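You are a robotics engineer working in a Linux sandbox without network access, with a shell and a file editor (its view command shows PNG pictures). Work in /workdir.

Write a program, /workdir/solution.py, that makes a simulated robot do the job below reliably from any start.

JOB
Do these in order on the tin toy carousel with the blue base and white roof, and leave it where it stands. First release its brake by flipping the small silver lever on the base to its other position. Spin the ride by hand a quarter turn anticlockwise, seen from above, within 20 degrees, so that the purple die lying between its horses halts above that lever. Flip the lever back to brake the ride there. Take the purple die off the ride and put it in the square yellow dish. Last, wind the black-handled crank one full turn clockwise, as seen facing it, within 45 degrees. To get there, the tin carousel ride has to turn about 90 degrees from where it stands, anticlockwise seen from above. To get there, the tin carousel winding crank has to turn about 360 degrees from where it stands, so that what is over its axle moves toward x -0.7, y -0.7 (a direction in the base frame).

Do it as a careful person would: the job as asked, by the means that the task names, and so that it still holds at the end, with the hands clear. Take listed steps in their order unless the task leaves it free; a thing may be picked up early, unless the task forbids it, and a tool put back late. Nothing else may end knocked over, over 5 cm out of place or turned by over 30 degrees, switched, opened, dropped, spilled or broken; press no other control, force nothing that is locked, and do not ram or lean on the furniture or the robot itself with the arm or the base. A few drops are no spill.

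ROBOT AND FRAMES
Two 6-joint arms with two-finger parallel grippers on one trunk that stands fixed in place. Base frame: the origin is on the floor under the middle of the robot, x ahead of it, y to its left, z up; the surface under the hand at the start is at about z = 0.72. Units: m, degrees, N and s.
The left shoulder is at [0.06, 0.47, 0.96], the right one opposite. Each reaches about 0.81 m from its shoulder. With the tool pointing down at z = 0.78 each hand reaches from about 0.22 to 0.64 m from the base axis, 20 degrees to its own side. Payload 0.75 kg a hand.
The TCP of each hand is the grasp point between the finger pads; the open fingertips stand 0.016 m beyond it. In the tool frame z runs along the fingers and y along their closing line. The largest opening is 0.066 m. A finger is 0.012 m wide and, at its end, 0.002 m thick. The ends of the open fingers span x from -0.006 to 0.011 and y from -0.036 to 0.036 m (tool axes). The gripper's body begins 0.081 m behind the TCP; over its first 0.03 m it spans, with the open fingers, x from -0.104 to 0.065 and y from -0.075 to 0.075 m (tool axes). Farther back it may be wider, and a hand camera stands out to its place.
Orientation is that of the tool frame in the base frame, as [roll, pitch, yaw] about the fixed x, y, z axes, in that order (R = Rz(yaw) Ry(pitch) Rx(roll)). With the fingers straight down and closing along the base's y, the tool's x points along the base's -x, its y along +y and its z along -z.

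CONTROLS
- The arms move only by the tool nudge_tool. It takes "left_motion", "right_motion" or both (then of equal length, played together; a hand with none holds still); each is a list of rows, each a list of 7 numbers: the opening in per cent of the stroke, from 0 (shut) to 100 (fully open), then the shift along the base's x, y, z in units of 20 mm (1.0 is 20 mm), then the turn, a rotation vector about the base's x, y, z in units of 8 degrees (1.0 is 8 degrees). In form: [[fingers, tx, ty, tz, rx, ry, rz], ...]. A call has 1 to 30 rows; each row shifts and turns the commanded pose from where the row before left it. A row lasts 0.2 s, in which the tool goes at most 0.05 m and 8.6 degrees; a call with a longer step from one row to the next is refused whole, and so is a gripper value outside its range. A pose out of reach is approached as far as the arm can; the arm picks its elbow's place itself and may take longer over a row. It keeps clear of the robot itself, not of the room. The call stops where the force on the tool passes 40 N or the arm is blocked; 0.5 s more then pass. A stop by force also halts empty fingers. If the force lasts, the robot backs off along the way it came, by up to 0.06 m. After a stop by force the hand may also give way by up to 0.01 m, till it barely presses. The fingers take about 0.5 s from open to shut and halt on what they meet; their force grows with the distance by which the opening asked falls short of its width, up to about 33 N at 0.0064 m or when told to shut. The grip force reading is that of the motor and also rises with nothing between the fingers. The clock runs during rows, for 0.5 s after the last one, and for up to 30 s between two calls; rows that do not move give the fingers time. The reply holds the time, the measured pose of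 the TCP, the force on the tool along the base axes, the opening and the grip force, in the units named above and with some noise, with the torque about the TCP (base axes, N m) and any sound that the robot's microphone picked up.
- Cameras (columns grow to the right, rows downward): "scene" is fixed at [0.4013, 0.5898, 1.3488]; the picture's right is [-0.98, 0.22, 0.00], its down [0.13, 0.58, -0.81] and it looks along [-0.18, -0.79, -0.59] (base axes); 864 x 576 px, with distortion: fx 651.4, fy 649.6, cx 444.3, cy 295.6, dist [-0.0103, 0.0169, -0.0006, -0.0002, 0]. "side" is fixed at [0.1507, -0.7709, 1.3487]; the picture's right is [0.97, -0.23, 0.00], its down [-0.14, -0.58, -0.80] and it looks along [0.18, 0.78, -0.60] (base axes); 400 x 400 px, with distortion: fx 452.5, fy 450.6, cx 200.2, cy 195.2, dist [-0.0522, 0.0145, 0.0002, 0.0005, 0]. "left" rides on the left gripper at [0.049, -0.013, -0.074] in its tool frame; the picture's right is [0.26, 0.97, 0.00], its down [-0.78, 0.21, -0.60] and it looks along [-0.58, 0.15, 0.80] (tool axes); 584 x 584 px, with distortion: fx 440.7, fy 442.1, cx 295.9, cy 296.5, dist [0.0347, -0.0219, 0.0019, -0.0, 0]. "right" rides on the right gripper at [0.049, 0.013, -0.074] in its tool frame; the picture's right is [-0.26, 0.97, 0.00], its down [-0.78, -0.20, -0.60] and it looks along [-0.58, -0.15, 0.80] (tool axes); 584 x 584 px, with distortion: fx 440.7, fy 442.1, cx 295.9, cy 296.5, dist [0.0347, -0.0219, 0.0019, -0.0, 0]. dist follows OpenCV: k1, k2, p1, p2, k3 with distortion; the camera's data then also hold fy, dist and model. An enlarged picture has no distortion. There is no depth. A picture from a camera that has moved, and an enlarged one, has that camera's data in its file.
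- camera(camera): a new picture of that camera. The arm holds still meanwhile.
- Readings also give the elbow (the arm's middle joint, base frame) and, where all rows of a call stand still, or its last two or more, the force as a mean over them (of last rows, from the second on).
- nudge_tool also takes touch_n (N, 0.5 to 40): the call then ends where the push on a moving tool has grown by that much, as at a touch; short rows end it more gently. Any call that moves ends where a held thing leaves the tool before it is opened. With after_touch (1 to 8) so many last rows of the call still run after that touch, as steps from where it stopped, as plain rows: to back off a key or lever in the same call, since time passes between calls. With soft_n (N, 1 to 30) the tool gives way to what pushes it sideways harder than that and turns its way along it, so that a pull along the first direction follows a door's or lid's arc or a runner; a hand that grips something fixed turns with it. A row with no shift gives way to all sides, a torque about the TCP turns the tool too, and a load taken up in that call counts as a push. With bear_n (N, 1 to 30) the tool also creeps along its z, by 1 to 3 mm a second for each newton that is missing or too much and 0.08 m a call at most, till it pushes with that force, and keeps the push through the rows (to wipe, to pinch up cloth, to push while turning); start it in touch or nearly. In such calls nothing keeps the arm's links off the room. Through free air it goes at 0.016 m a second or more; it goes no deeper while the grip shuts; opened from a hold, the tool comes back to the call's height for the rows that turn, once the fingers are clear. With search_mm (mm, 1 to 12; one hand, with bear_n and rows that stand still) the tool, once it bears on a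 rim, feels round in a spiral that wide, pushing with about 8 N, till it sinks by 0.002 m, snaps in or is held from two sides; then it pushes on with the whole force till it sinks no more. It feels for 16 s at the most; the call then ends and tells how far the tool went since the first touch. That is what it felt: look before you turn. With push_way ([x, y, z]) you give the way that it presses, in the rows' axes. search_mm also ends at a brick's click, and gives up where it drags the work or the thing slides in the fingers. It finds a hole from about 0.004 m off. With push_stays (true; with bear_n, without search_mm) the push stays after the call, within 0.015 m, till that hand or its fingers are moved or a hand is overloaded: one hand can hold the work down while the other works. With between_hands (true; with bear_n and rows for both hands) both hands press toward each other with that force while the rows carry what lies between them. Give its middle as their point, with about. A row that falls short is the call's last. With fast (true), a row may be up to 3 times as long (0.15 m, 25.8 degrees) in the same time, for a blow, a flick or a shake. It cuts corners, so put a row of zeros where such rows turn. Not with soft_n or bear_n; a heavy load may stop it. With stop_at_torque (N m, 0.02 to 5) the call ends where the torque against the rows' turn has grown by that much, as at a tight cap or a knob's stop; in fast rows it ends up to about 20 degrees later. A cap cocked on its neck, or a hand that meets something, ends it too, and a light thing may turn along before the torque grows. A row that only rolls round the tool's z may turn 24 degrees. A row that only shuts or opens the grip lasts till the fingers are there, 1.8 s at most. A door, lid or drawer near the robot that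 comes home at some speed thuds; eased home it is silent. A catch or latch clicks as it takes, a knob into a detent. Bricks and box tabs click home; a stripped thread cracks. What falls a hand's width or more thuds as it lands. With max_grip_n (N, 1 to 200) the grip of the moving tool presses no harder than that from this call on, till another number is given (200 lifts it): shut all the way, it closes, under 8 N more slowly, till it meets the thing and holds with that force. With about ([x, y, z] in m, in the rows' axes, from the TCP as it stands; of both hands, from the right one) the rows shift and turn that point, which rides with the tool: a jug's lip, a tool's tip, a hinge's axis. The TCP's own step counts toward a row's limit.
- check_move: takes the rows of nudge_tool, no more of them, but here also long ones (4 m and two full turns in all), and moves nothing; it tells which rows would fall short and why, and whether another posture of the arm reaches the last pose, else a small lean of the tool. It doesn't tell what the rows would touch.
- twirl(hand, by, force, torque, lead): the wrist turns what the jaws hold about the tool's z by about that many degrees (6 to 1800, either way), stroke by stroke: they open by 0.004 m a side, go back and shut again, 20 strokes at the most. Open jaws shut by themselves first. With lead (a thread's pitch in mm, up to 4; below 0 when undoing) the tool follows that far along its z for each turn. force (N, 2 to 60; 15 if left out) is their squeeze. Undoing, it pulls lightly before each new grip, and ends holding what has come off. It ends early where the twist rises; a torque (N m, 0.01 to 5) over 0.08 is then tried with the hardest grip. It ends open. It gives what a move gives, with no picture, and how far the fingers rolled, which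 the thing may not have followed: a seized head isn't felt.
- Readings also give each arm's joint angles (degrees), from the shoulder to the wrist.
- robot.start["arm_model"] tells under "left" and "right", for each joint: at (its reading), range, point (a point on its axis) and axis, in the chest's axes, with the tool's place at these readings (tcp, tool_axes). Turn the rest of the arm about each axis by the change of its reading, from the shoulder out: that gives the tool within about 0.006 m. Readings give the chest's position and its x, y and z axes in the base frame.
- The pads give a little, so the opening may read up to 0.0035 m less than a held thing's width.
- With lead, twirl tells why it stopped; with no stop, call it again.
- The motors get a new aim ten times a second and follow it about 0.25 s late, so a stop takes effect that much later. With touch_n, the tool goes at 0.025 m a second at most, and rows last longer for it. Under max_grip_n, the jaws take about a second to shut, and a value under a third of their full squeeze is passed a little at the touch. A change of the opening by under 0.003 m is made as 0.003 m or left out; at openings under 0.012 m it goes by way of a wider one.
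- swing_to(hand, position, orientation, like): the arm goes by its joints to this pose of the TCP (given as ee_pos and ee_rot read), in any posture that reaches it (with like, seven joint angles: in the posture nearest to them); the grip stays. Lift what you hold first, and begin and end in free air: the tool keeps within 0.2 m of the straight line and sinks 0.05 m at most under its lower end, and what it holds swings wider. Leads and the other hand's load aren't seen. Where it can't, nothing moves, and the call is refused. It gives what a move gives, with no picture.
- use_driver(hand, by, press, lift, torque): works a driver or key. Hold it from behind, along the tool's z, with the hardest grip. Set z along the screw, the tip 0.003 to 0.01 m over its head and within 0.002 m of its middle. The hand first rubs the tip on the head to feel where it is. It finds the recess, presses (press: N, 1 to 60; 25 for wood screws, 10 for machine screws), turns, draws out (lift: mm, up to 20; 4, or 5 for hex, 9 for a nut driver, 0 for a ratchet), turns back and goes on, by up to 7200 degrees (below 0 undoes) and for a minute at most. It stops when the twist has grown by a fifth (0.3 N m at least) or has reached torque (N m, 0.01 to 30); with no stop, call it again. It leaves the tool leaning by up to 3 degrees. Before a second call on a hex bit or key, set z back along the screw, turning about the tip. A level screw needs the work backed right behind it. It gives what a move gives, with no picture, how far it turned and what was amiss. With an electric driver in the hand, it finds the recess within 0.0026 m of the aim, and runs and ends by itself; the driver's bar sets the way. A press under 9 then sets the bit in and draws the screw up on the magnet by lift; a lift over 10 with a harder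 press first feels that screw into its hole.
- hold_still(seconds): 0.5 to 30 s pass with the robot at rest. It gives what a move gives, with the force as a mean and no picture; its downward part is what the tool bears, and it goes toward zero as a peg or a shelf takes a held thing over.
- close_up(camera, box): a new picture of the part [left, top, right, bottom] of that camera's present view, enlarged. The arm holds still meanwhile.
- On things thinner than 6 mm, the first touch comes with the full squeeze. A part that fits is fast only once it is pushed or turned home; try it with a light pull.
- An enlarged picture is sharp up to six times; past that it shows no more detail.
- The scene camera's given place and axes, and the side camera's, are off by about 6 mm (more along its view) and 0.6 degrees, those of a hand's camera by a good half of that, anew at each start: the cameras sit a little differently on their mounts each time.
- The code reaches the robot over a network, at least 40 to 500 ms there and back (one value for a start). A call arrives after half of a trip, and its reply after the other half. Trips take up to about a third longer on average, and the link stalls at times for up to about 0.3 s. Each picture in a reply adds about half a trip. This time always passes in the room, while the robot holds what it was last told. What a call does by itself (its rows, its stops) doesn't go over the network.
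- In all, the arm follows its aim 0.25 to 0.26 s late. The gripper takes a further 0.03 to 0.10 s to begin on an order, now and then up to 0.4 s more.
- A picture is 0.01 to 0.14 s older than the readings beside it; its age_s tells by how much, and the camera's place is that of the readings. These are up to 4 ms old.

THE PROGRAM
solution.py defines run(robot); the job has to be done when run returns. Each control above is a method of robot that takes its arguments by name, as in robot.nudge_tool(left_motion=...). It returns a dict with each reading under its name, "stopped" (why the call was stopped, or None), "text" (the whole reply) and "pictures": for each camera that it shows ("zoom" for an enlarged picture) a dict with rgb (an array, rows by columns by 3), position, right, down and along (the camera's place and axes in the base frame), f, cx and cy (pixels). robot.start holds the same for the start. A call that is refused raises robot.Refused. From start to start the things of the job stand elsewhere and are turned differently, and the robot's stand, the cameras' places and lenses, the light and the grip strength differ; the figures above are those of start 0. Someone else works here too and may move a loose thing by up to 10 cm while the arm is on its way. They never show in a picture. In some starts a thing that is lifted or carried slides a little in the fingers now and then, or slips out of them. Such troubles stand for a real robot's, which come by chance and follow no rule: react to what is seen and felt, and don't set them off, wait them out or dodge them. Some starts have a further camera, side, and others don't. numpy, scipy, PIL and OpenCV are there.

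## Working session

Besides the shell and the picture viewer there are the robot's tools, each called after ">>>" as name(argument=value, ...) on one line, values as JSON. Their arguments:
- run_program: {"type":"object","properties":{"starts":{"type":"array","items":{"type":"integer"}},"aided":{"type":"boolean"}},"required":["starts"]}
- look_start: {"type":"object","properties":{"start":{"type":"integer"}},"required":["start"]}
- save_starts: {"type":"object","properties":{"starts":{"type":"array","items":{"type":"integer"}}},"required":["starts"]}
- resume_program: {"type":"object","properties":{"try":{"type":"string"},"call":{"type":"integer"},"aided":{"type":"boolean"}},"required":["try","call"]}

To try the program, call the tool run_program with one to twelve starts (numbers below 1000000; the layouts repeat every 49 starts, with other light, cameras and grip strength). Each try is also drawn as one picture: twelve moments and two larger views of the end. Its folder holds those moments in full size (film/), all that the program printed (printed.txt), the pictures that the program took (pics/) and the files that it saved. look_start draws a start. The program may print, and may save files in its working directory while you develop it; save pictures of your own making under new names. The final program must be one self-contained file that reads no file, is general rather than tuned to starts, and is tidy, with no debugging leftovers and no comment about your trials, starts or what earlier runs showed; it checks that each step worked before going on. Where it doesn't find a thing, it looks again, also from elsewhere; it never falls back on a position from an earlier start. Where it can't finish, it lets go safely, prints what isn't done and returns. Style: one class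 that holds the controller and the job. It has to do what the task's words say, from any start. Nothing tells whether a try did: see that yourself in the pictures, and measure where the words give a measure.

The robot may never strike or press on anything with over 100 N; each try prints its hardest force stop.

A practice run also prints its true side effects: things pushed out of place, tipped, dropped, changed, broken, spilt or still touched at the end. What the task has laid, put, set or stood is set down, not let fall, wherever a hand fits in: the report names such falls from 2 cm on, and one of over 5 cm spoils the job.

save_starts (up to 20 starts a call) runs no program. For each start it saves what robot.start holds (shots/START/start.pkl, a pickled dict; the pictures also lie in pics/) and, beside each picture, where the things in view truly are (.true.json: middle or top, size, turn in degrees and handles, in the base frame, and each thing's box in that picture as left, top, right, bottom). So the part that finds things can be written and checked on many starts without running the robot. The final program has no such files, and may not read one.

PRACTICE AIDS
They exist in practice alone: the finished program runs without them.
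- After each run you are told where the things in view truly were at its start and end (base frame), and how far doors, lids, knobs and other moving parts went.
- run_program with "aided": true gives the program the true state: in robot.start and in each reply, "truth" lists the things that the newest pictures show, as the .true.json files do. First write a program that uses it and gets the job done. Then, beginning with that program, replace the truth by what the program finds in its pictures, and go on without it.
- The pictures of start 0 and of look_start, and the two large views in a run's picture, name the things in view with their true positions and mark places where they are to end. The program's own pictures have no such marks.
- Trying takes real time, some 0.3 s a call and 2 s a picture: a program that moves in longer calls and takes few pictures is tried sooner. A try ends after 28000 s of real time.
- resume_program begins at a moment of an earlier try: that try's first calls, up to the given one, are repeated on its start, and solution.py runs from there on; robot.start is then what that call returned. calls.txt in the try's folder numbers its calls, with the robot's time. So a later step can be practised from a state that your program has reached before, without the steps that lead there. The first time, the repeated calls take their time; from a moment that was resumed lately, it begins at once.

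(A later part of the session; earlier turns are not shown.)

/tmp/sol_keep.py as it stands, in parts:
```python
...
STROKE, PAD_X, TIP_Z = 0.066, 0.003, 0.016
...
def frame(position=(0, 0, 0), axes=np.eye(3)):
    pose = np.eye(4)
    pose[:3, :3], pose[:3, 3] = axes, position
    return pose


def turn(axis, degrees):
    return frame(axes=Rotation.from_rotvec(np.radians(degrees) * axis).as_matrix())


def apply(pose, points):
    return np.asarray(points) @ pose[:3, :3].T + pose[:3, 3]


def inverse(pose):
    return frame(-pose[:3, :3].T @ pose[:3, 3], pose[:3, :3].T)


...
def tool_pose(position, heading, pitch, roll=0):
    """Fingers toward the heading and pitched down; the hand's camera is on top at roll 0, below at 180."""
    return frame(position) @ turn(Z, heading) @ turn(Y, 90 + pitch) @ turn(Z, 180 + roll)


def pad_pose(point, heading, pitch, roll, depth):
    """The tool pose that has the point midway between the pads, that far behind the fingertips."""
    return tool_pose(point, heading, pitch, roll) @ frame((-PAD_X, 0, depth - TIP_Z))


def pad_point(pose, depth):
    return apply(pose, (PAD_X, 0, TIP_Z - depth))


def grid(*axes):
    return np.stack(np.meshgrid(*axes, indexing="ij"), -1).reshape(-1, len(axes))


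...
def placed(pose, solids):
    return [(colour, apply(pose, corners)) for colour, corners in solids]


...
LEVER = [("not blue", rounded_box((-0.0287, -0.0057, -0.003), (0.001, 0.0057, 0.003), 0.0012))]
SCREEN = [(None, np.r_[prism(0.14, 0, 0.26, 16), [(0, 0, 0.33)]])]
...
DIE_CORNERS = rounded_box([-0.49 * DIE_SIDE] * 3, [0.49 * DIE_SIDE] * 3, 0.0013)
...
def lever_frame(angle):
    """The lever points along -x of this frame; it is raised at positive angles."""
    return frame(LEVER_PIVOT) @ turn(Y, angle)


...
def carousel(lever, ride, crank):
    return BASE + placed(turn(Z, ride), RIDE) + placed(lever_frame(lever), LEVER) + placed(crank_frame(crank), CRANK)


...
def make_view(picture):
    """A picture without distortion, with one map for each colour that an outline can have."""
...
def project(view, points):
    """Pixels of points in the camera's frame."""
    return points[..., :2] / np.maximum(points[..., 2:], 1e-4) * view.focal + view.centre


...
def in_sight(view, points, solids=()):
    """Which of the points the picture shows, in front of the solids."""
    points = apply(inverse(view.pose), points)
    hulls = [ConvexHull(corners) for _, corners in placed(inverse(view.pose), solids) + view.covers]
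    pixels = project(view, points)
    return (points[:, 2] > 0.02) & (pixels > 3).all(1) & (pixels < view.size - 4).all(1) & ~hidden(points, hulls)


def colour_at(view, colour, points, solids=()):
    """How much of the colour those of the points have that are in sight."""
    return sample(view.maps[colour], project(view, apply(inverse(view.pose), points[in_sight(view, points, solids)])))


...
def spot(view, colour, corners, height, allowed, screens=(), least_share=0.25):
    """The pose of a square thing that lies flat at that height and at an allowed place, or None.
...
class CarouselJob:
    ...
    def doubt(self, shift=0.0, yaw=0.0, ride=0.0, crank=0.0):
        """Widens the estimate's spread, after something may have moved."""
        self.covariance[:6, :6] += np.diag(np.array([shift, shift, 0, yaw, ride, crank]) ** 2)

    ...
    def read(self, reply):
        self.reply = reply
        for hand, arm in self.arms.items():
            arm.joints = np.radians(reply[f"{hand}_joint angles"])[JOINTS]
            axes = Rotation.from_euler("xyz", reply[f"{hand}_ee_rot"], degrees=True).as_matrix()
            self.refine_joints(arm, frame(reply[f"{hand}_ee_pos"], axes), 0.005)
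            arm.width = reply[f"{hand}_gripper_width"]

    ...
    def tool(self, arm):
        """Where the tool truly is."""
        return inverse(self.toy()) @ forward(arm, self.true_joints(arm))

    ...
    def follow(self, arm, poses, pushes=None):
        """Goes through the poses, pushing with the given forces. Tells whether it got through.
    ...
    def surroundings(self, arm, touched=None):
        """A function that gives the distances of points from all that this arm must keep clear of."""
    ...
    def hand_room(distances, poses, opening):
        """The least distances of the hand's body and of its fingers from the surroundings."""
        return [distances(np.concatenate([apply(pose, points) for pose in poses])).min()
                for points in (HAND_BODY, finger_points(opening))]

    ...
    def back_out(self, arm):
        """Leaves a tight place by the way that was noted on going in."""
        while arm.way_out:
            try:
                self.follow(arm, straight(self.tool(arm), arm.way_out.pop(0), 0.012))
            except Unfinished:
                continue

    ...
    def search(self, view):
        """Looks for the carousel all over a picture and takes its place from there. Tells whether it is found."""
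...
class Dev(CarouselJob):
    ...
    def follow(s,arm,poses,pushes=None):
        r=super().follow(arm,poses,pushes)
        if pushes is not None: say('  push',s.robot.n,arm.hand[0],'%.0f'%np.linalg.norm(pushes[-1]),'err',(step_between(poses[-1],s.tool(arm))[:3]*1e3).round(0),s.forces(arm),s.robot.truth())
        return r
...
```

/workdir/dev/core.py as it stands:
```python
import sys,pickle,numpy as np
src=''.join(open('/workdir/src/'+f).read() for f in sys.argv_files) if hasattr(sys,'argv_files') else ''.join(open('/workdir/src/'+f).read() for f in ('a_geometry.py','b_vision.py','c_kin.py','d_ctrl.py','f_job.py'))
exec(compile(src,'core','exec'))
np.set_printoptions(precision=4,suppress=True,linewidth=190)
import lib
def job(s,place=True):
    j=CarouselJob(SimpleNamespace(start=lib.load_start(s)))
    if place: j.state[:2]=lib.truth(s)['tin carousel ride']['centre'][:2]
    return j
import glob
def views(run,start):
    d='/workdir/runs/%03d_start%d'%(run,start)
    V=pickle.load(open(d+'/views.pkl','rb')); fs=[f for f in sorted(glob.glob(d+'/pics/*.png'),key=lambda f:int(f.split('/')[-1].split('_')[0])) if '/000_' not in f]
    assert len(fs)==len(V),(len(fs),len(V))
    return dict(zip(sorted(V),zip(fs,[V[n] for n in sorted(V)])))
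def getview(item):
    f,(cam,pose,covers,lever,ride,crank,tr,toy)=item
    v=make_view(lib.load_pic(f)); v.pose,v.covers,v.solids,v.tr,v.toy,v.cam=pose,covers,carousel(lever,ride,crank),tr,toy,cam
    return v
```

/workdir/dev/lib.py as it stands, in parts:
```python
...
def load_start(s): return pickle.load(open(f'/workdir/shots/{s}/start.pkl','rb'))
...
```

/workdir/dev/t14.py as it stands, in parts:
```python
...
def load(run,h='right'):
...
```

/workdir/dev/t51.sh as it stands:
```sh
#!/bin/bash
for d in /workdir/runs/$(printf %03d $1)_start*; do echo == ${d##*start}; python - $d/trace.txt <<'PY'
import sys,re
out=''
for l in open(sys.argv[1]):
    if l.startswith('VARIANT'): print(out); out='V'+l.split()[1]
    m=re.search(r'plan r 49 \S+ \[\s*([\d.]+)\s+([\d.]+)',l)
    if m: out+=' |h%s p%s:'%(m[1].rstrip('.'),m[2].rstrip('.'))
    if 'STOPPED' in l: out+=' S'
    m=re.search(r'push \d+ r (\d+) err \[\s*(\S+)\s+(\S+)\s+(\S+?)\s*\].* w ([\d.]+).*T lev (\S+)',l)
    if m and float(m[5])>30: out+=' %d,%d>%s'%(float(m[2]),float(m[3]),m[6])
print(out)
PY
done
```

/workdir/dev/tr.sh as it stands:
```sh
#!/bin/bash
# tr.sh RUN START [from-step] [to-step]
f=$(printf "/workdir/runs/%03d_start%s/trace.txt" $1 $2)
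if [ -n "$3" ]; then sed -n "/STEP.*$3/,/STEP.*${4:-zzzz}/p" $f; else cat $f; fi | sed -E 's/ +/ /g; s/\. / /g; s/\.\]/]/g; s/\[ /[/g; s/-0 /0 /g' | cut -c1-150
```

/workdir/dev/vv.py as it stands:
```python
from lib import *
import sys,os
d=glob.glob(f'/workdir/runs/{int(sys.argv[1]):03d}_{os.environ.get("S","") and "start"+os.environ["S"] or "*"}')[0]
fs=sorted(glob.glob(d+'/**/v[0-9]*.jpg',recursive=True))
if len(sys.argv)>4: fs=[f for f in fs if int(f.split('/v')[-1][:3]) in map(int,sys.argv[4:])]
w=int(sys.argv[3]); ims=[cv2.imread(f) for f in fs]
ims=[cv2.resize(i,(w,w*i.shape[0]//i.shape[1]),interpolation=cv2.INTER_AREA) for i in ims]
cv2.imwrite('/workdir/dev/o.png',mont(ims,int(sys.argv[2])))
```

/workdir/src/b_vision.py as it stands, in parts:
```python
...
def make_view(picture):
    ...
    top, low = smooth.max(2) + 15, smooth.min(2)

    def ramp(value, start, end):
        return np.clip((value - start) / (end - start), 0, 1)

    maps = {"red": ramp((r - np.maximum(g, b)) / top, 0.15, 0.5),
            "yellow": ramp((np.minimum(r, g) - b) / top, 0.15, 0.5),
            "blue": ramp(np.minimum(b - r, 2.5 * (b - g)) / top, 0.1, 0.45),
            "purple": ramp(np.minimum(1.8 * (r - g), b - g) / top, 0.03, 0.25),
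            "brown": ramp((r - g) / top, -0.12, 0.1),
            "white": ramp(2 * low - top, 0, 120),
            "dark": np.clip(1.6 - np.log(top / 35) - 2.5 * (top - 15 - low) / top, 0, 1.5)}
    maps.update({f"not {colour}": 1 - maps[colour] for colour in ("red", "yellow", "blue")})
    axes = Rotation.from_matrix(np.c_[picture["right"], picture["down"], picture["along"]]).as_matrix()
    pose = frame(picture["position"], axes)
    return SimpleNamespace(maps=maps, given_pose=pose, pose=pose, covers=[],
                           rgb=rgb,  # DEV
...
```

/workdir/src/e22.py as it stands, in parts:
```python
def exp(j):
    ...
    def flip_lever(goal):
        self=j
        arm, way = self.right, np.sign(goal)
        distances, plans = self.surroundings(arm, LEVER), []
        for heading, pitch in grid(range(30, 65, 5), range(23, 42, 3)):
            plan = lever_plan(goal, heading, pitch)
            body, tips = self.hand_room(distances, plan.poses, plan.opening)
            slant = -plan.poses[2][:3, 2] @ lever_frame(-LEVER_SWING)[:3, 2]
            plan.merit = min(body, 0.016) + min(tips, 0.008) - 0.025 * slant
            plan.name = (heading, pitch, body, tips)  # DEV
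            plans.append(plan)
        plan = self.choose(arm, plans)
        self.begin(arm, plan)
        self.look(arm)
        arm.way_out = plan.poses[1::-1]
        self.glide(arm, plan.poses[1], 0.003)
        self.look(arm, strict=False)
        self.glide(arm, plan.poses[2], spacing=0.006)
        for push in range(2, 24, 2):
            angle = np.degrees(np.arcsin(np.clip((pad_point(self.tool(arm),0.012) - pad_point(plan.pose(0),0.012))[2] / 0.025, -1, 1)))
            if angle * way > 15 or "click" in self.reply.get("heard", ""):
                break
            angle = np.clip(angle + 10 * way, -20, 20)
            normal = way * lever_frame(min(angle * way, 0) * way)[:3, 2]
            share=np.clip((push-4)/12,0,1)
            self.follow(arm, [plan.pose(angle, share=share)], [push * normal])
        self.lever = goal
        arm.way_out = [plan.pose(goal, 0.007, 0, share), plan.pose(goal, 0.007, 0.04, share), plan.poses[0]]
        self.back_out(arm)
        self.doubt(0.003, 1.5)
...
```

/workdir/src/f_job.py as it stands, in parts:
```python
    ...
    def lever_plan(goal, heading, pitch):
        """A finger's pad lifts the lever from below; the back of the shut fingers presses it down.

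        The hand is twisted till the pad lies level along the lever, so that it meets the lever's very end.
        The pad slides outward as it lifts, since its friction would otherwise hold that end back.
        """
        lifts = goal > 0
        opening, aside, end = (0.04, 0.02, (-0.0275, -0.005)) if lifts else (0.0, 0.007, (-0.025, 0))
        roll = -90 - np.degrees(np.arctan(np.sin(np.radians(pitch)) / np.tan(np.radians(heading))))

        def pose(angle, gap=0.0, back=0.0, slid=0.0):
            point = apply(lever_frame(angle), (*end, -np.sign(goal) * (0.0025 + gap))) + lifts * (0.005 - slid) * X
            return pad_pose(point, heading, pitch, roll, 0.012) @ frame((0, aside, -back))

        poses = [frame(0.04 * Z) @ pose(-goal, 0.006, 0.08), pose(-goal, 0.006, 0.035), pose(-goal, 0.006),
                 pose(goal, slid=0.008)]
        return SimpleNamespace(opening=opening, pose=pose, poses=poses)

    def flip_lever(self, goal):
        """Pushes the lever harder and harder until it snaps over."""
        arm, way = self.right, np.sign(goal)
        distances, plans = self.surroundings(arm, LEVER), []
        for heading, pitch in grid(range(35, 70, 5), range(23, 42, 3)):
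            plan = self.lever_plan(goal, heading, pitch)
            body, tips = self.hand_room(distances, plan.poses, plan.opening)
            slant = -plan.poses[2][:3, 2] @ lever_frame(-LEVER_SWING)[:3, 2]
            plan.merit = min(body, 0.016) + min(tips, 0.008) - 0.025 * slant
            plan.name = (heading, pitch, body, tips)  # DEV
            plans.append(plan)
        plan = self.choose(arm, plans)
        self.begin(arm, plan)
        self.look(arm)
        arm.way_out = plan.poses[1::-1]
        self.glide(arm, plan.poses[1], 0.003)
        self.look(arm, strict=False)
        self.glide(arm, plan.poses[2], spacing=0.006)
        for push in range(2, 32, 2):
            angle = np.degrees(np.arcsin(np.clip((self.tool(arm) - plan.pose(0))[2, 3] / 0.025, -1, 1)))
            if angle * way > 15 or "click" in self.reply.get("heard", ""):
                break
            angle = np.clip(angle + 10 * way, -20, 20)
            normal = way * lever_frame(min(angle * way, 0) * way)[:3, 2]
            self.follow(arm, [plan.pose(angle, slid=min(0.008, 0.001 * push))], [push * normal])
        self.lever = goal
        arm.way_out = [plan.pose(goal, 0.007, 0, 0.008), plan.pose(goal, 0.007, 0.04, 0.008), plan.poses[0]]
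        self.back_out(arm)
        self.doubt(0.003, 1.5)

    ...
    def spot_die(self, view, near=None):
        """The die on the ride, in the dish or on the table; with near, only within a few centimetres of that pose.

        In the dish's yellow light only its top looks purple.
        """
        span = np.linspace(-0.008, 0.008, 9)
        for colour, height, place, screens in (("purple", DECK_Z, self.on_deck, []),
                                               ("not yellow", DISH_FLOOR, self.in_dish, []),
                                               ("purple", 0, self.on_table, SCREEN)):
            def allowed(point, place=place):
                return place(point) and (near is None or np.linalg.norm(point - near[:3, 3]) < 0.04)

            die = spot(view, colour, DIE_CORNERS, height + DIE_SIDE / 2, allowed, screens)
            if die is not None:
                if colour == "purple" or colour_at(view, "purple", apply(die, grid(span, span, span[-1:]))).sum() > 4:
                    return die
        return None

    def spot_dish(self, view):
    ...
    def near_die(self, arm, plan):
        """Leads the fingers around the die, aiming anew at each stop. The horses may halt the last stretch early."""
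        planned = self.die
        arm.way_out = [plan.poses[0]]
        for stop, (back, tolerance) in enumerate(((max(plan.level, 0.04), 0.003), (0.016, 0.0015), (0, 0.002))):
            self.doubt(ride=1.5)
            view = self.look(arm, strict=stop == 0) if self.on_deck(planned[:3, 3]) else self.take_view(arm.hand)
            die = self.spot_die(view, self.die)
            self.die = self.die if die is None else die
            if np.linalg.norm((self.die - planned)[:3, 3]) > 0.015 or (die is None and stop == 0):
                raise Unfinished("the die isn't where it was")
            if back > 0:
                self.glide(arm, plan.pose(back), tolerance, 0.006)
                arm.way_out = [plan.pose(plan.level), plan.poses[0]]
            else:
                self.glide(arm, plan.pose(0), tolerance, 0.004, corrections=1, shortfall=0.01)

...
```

>>> run_program(starts=[184,152,5,166], aided=true)

```text
start 184: the program ran to its end; ended at 300 s after 202 calls; force stops 1, the hardest at 40 N; side effects: none; picture: runs/037_start184/film.png
truly, at the start (base frame, m): tin carousel brake lever middle [0.38, 0.051, 0.763], turned to -0.0 degrees (shut 0.0, open 50.0); tin carousel ride middle [0.52, 0.05, 0.95], turned to -0.0 degrees (shut 0.0, open 360.0); game die middle [0.503, 0.08, 0.843], turned -42.0 degrees; finished badge dish middle [0.548, -0.294, 0.732], turned 129.0 degrees; tin carousel winding crank middle [0.404, 0.166, 0.744], turned to 0.0 degrees (shut 0.0, open 360.0); tin carousel middle [0.52, 0.05, 0.773], turned -135.0 degrees
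truly, at the end (base frame, m): tin carousel brake lever middle [0.38, 0.051, 0.763], turned to -0.0 degrees (shut 0.0, open 50.0); tin carousel ride middle [0.52, 0.05, 0.95], turned to -0.1 degrees (shut 0.0, open 360.0); game die middle [0.503, 0.08, 0.843], turned -42.0 degrees; finished badge dish middle [0.548, -0.294, 0.732], turned 129.0 degrees; tin carousel winding crank middle [0.404, 0.165, 0.744], turned to -0.0 degrees (shut 0.0, open 360.0); tin carousel middle [0.52, 0.05, 0.773], turned -135.0 degrees
truly, parts that move: tin carousel brake lever turns from 0 (shut) to 50 (open) degrees: -0 at the start, -0 to 50 on the way, -0 at the end; tin carousel ride turns from 0 (shut) to 360 (open) degrees: -0 at the start, -0.1 to -0 on the way, -0.1 at the end; tin carousel winding crank turns from 0 (shut) to 360 (open) degrees: 0 at the start, 0 to 0 on the way, -0 at the end
cpu 28

start 152: the program ran to its end; ended at 283 s after 205 calls; force stops 1, the hardest at 40 N; side effects: none; picture: runs/037_start152/film.png
truly, at the start (base frame, m): tin carousel brake lever middle [0.43, 0.101, 0.763], turned to -0.0 degrees (shut 0.0, open 50.0); tin carousel ride middle [0.57, 0.1, 0.95], turned to 0.0 degrees (shut 0.0, open 360.0); game die middle [0.552, 0.152, 0.843], turned 170.0 degrees; finished badge dish middle [0.457, -0.269, 0.732], turned 174.0 degrees; tin carousel winding crank middle [0.454, 0.216, 0.744], turned to -0.0 degrees (shut 0.0, open 360.0); tin carousel middle [0.57, 0.1, 0.773], turned -135.0 degrees
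truly, at the end (base frame, m): tin carousel brake lever middle [0.43, 0.1, 0.763], turned to -0.0 degrees (shut 0.0, open 50.0); tin carousel ride middle [0.57, 0.1, 0.95], turned to -0.1 degrees (shut 0.0, open 360.0); game die middle [0.552, 0.151, 0.843], turned 170.0 degrees; finished badge dish middle [0.457, -0.269, 0.732], turned 174.0 degrees; tin carousel winding crank middle [0.453, 0.215, 0.744], turned to -0.0 degrees (shut 0.0, open 360.0); tin carousel middle [0.57, 0.1, 0.773], turned -135.0 degrees
truly, parts that move: tin carousel brake lever turns from 0 (shut) to 50 (open) degrees: -0 at the start, -0 to 50 on the way, -0 at the end; tin carousel ride turns from 0 (shut) to 360 (open) degrees: 0 at the start, -0.1 to 0 on the way, -0.1 at the end; tin carousel winding crank turns from 0 (shut) to 360 (open) degrees: -0 at the start, -0 to -0 on the way, -0 at the end
cpu 27

start 5: the program ran to its end; ended at 271 s after 195 calls; force stops 0; side effects: none; picture: runs/037_start5/film.png
truly, at the start (base frame, m): tin carousel brake lever middle [0.43, 0.101, 0.763], turned to -0.0 degrees (shut 0.0, open 50.0); tin carousel ride middle [0.57, 0.1, 0.95], turned to 0.0 degrees (shut 0.0, open 360.0); game die middle [0.552, 0.152, 0.843], turned 170.0 degrees; finished badge dish middle [0.457, -0.269, 0.732], turned 174.0 degrees; tin carousel winding crank middle [0.454, 0.216, 0.744], turned to -0.0 degrees (shut 0.0, open 360.0); tin carousel middle [0.57, 0.1, 0.773], turned -135.0 degrees
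truly, at the end (base frame, m): tin carousel brake lever middle [0.43, 0.101, 0.763], turned to -0.0 degrees (shut 0.0, open 50.0); tin carousel ride middle [0.57, 0.1, 0.95], turned to -0.0 degrees (shut 0.0, open 360.0); game die middle [0.552, 0.152, 0.843], turned 170.0 degrees; finished badge dish middle [0.457, -0.269, 0.732], turned 174.0 degrees; tin carousel winding crank middle [0.454, 0.216, 0.744], turned to 0.0 degrees (shut 0.0, open 360.0); tin carousel middle [0.57, 0.1, 0.773], turned -135.0 degrees
truly, parts that move: tin carousel brake lever turns from 0 (shut) to 50 (open) degrees: -0 at the start, -0 to 50 on the way, -0 at the end; tin carousel ride turns from 0 (shut) to 360 (open) degrees: 0 at the start, 0 to 0 on the way, -0 at the end; tin carousel winding crank turns from 0 (shut) to 360 (open) degrees: -0 at the start, -0 to -0 on the way, 0 at the end
cpu 27

start 166: the program ran to its end; ended at 302 s after 192 calls; force stops 0; side effects: none; picture: runs/037_start166/film.png
truly, at the start (base frame, m): tin carousel brake lever middle [0.33, -0.049, 0.763], turned to -0.0 degrees (shut 0.0, open 50.0); tin carousel ride middle [0.47, -0.05, 0.95], turned to -0.0 degrees (shut 0.0, open 360.0); game die middle [0.487, -0.014, 0.843], turned -163.0 degrees; finished badge dish middle [0.427, -0.382, 0.732], turned -18.0 degrees; tin carousel winding crank middle [0.354, 0.066, 0.744], turned to 0.0 degrees (shut 0.0, open 360.0); tin carousel middle [0.47, -0.05, 0.773], turned -135.0 degrees
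truly, at the end (base frame, m): tin carousel brake lever middle [0.33, -0.049, 0.763], turned to -0.0 degrees (shut 0.0, open 50.0); tin carousel ride middle [0.47, -0.05, 0.95], turned to -0.0 degrees (shut 0.0, open 360.0); game die middle [0.487, -0.014, 0.843], turned -163.0 degrees; finished badge dish middle [0.427, -0.382, 0.732], turned -18.0 degrees; tin carousel winding crank middle [0.354, 0.066, 0.744], turned to 0.0 degrees (shut 0.0, open 360.0); tin carousel middle [0.47, -0.05, 0.773], turned -135.0 degrees
truly, parts that move: tin carousel brake lever turns from 0 (shut) to 50 (open) degrees: -0 at the start, -0 to 50 on the way, -0 at the end; tin carousel ride turns from 0 (shut) to 360 (open) degrees: -0 at the start, -0 to -0 on the way, -0 at the end; tin carousel winding crank turns from 0 (shut) to 360 (open) degrees: 0 at the start, 0 to 0 on the way, 0 at the end
cpu 32
```

```bash
cd /workdir/dev; ./t51.sh 37
```

```text
== 152

V9 |h40 p26: 1,-1>1 2,-1>2 2,-2>2 3,2>28 S 2,2>50 |h35 p26:
V10 |h40 p26: 0,1>1 0,1>2 1,3>20 3,2>50 |h35 p26:
V11 |h35 p29: 1,0>1 1,-1>2 2,-1>10 3,-1>25 4,0>50 |h35 p26:
== 166

V9 |h55 p32: 1,0>1 1,0>2 1,0>4 1,0>7 2,4>50 |h60 p26:
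V10 |h60 p32: 0,0>1 0,-1>2 0,-1>4 1,1>20 2,3>50 |h60 p26:
V11 |h55 p35: 0,1>1 -1,1>2 0,0>3 1,0>7 3,3>50 |h60 p26:
== 184

V9 |h55 p29: 3,0>1 3,-1>2 3,-1>4 3,0>6 3,0>13 4,0>17 3,0>19 4,2>50 S |h60 p26:
V10 |h55 p29: -1,1>0 -1,1>1 -1,0>3 0,2>22 1,3>50 |h60 p26:
V11 |h55 p29: -2,2>1 -2,1>1 0,0>4 0,0>8 1,4>50 |h60 p26:
== 5

V9 |h40 p26: 2,-1>2 2,-1>6 2,-1>13 2,-2>22 3,0>50 |h35 p26:
V10 |h40 p26: 0,0>2 0,-1>3 0,0>20 2,2>50 |h35 p26:
V11 |h35 p29: 1,1>1 1,1>5 1,0>14 3,1>50 |h35 p26:
```

```bash
cd /workdir/src; python - <<'EOF'
s=open('f_job.py').read()
a=s.index("        The hand is twisted till the pad lies level"); b=s.index("    def flip_lever")
s=s[:a]+'''        The hand is rolled till the pad lies level along the lever, so that it meets the lever's very end.
        As the push grows, the pad swivels on that end, which keeps the two from sticking.
        """
        lifts = goal > 0
        opening, aside, end = (0.04, 0.02, (-0.0275, -0.005)) if lifts else (0.0, 0.007, (-0.025, 0))
        roll = -90 - np.degrees(np.arctan(np.sin(np.radians(pitch)) / np.tan(np.radians(heading))))

        def pose(angle, gap=0.0, back=0.0, effort=0.0):
            point = apply(lever_frame(angle), (*end, -np.sign(goal) * (0.0025 + gap))) + lifts * 0.002 * X
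            swivel = turn(Y, -14 * lifts * effort)
            return tool_pose(point, heading, pitch, roll) @ swivel @ frame((-PAD_X, aside, 0.012 - TIP_Z - back))

        poses = [frame(0.04 * Z) @ pose(-goal, 0.006, 0.08), pose(-goal, 0.006, 0.035), pose(-goal, 0.006),
                 pose(goal, effort=1)]
        return SimpleNamespace(opening=opening, pose=pose, poses=poses)

'''+s[b:]
s=s.replace("grid(range(35, 70, 5), range(23, 42, 3))","grid(range(30, 65, 5), range(23, 42, 3))")
a=s.index("        for push in range(2, 32, 2):"); b=s.index("        self.back_out(arm)\n        self.doubt(0.003, 1.5)")
s=s[:a]+'''        effort = 0.0
        for push in range(2, 28, 2):
            rise = (pad_point(self.tool(arm), 0.012) - pad_point(plan.pose(0), 0.012))[2]
            angle = np.degrees(np.arcsin(np.clip(rise / 0.025, -1, 1)))
            if angle * way > 15 or "click" in self.reply.get("heard", ""):
                break
            angle, effort = np.clip(angle + 10 * way, -20, 20), np.clip((push - 4) / 12, 0, 1)
            normal = way * lever_frame(min(angle * way, 0) * way)[:3, 2]
            self.follow(arm, [plan.pose(angle, effort=effort)], [push * normal])
        self.lever = goal
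        arm.way_out = [plan.pose(goal, 0.007, back, effort) for back in (0, 0.04)] + [plan.poses[0]]
'''+s[b:]
open('f_job.py','w').write(s)
EOF
cd ../dev; cat > t53.py <<'EOF'
from core import *
j=job(5); d=j.surroundings(j.right,LEVER)
for h,p in ((35,29),(40,26),(55,29),(60,32),(55,35),(30,26)):
    pl=j.lever_plan(25,h,p)
    pad=pad_pose(apply(lever_frame(0),(-0.0275,-0.005,-0.0025))+0.002*X,h,p,-90-np.degrees(np.arctan(np.sin(np.radians(p))/np.tan(np.radians(h)))),0.012)
    pt=pad_point(pad,0.012); n=pad[:3,1]*np.sign(pad[2,1]); ref=frame(pt)@turn(n,-14)@frame(-pt)@pad@frame((0,0.02,0))
    print(h,p,np.abs(ref-pl.pose(0,effort=1)).max().round(6),[np.round(np.array(j.hand_room(d,[q],0.04))*1e3,1) for q in (pl.poses[2],pl.pose(-22,effort=0.5),pl.pose(-22,effort=1),pl.poses[3])])
EOF
python t53.py
```

```text
35 29 0.0 [array([20.4,  8. ]), array([20.6, 10.9]), array([13.8, 10.9]), array([35.8, 12.3])]
40 26 0.0 [array([14.2,  8.1]), array([15.3, 11. ]), array([ 9.5, 10.9]), array([31.4, 12.1])]
55 29 0.0 [array([18.6,  9.4]), array([21.5, 11.8]), array([16.7, 11.3]), array([38.7, 12.5])]
60 32 0.0 [array([7.9, 9.4]), array([27.1, 12.4]), array([22.4, 11.7]), array([44.4, 13.1])]
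55 35 0.0 [array([14. ,  9.6]), array([31.5, 12. ]), array([26.1, 11.4]), array([48.1, 12.9])]
30 26 0.0 [array([15.8,  7.7]), array([15.7, 10.9]), array([ 8.7, 11. ]), array([30.6, 12.4])]
```

```bash
cd /workdir/dev; ./tr.sh 31 164 putting checking | grep -E 'die|SETBACK|dish|grip' | cut -c1-120; S=164 python vv.py 31 3 400 128 139 142 172 174 177; cat t46.py
```

```text
STEP 87 putting the die in the dish
 dish 88 [-125.2 -412.9 0 ] T [-134 -391 12]
 dish 89 [-131.2 -411.1 0 ] T [-134 -391 12]
 dish 92 [-130.2 -393.8 0 ] T [-134 -391 12]
 die 96 [-24.4 -9.9 122.8] yaw 35 sc 0.92 T [-24 -9 123] yaw 36
 die 97 [-25.4 -10 122.8] yaw 34 sc 0.78 T [-24 -9 123] yaw 36
 dish none 96
 grip 100 l F [4 1 -2] w 27.1 g 0
 die 104 [-24 -10.7 122.8] yaw 35 sc 0.86 T [-24 -9 123] yaw 36
 die 108 [-24.2 -10.9 122.8] yaw 36 sc 0.83 T [-24 -9 123] yaw 36
 die 110 [-24.9 -11.3 122.8] yaw 37 sc 0.79 T [-24 -9 123] yaw 36
 grip 113 l F [-9 14 7] w 24.1 g 22
 grip 121 l F [-5 11 5] w 39.9 g 0
 die none 128
 die none 133
 die 134 [-152.5 -205.6 9 ] yaw 0 sc 0.54 T [-151 -183 9] yaw 14
 die none 135
 die none 139
 die none 142
 die none 145
 die none 148
 die none 150
 die none 154
 die none 159
 grip 160 l F [3 -1 7] w 66.0 g 0
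 die 164 [-150.2 -185.1 9 ] yaw 11 sc 0.61 T [-151 -183 9] yaw 13
 die 165 [-149.9 -184.2 9 ] yaw 13 sc 0.63 T [-151 -183 9] yaw 13
 dish none 164
 grip 169 r F [-9 -3 -11] w 36.0 g 0
 die 172 [-150.4 -188.2 9 ] yaw 8 sc 0.49 T [-151 -183 9] yaw 13
 die none 174
 die none 177
 grip 179 r F [-3 -5 6] w 0.0 g 17
 grip 180 r F [-10 -12 5] w 36.0 g 0
SETBACK 182 <run_path>.Unfinished: the die isn't in the fingers
STEP 182 putting the die in the dish
 die none 185
 grip 186 r F [7 12 -5] w 66.0 g 0
 die none 192
 die 193 [-111.3 -237.4 9 ] yaw 41 sc 0.65 T [-110 -215 9] yaw 16
 die none 194
 die none 197
 die 200 [-105.7 -218.3 9 ] yaw 17 sc 0.52 T [-110 -215 9] yaw 16
 die 201 [-108 -221.9 9 ] yaw 19 sc 0.46 T [-110 -215 9] yaw 16
 dish 200 [-130.8 -397.9 0 ] T [-134 -391 12]
 grip 204 r F [1 1 -10] w 36.0 g 0
 die 206 [-105.9 -220.7 9 ] yaw 14 sc 0.54 T [-110 -215 9] yaw 16
 die 208 [-105.1 -220.5 9 ] yaw 13 sc 0.52 T [-110 -215 9] yaw 16
 die 210 [-105 -220.3 9 ] yaw 13 sc 0.50 T [-110 -215 9] yaw 16
 grip 212 r F [6 4 5] w 17.2 g 22
 grip 221 r F [-1 0 4] w 33.0 g 0
 die 224 [-128.3 -400.1 12 ] yaw 7 sc 0.84 T [-131 -393 13] yaw 8
 die 225 [-128.4 -401.2 12 ] yaw 9 sc 0.73 T [-131 -393 13] yaw 8
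 dish 224 [-131.3 -400.5 0 ] T [-134 -391 12]
from core import *
import sys,re
tiles=[]
for d in sorted(glob.glob('/workdir/runs/02[789]_start*')):
    run,s=int(d.split('/')[-1][:3]),int(d.split('start')[-1])
    V=views(run,s)
    for n,item in V.items():
        tr=item[1][6]; t=tr.get('game die')
        if item[1][0] not in HANDS or 'zoom' in item[0] or t is None or t['centre'][2]>0.74: continue
        if not re.search(r'die (none )?%d\b'%n,open(d+'/trace.txt').read()): continue
        v=getview(item); p=project(v,apply(inverse(v.toy@v.pose),np.array(t['centre']))).astype(int)
        if (p<50).any() or (p>530).any(): continue
        die=spot(v,DIE,0.01,lambda q:True,SCREEN)
        sl=np.s_[p[1]-45:p[1]+45,p[0]-45:p[0]+45]
        a=cv2.resize(v.rgb[sl][:,:,::-1],(135,135)); b=cv2.resize(np.uint8(255*v.maps['purple'][sl]),(135,135))[...,None].repeat(3,2)
        im=np.hstack([a,b]); cv2.putText(im,'%d/%d %.2f'%(s,n,v.score),(2,12),0,0.45,(255,255,255),1); tiles.append(im)
while len(tiles)%5: tiles.append(0*tiles[0])
cv2.imwrite('o.png',np.vstack([np.hstack(tiles[i:i+5]) for i in range(0,len(tiles),5)]))
```

View /workdir/dev/o.png

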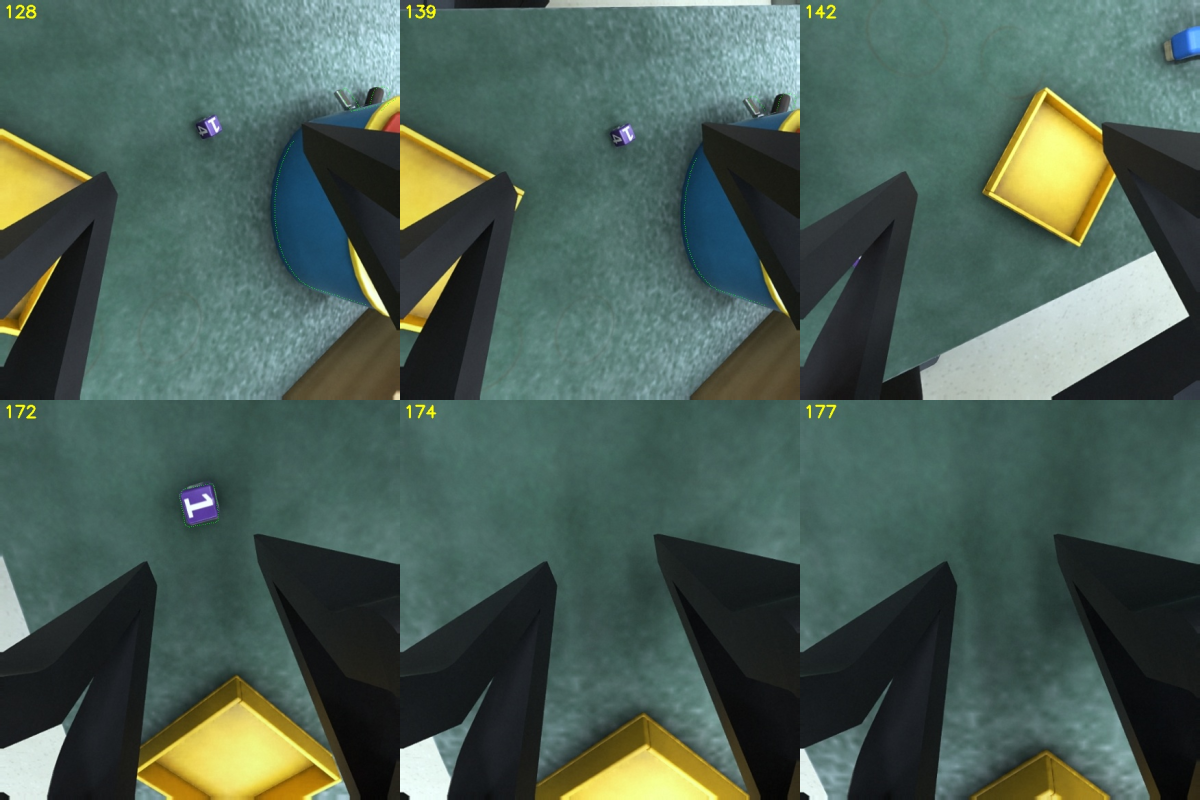

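```bash
cd /workdir/dev; cat > t54.py <<'EOF'
from core import *
import sys,re
items=[]
for d in sorted(glob.glob('/workdir/runs/02[789]_start*')+glob.glob('/workdir/runs/03[01]_start*')):
    run,s=int(d.split('/')[-1][:3]),int(d.split('start')[-1])
    try: V=views(run,s)
    except AssertionError: continue
    txt=open(d+'/trace.txt').read()
    for n,item in V.items():
        tr=item[1][6]; t=tr.get('game die')
        if t is None or not 0.72<t['centre'][2]<0.731: continue
        if not re.search(r'die (none )?%d\b'%n,txt): continue
        v=getview(item); P=apply(inverse(v.toy),np.array(t['centre']))
        if not in_sight(v,P+np.array([[0,0,0.009]]),SCREEN).all(): continue
        items.append((run,s,n,item,P))
pickle.dump(items,open('tabledice.pkl','wb')); print(len(items))
EOF
python t54.py; cat > t55.py <<'EOF'
from core import *
items=pickle.load(open('tabledice.pkl','rb')); tiles=[]
for run,s,n,item,P in items:
    v=getview(item); c=apply(inverse(v.pose),P); p=project(v,c); h=int(0.03*v.focal[0]/c[2])
    die=spot(v,sys.argv[1],DIE_CORNERS,0.009,lambda q:np.linalg.norm(q-P)<0.04,SCREEN+placed(v.pose,v.covers)*int(sys.argv[2]))
    M=np.float32([[50/h,0,50-p[0]*50/h],[0,50/h,50-p[1]*50/h]])
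    a=cv2.warpAffine(v.rgb[:,:,::-1],M,(100,100)); b=cv2.warpAffine(np.uint8(255*v.maps[sys.argv[1]]),M,(100,100))[...,None].repeat(3,2)
    im=np.hstack([a,b]); cv2.putText(im,'%d/%d %s %.2f'%(s,n,v.cam[:2],v.score),(2,12),0,0.4,(0,255,255),1); tiles.append((v.score,im))
print(np.round(sorted(t[0] for t in tiles),2))
tiles=[t[1] for t in sorted(tiles,key=lambda t:t[0])][:42]
while len(tiles)%7: tiles.append(0*tiles[0])
cv2.imwrite('o.png',np.vstack([np.hstack(tiles[i:i+7]) for i in range(0,len(tiles),7)]))
EOF
python t55.py purple 0
```

```text
57
[0.   0.   0.   0.   0.   0.44 0.46 0.46 0.48 0.49 0.5  0.5  0.5  0.51 0.52 0.52 0.52 0.52 0.52 0.52 0.53 0.53 0.54 0.54 0.54 0.56 0.57 0.58 0.6  0.61 0.61 0.63 0.65 0.65 0.67 0.68 0.68
 0.69 0.69 0.7  0.71 0.76 0.76 0.79 0.82 0.82 0.82 0.83 0.85 0.86 0.87 0.88 0.88 0.88 0.88 0.95 0.96]
```

View /workdir/dev/o.png

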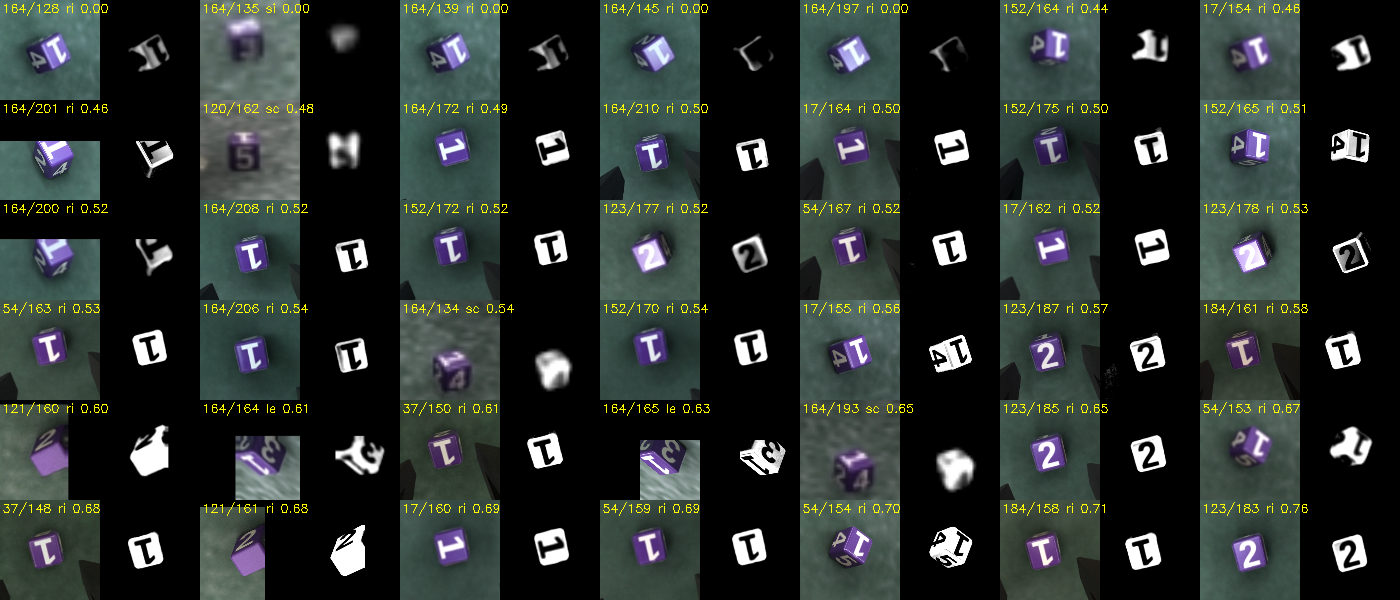

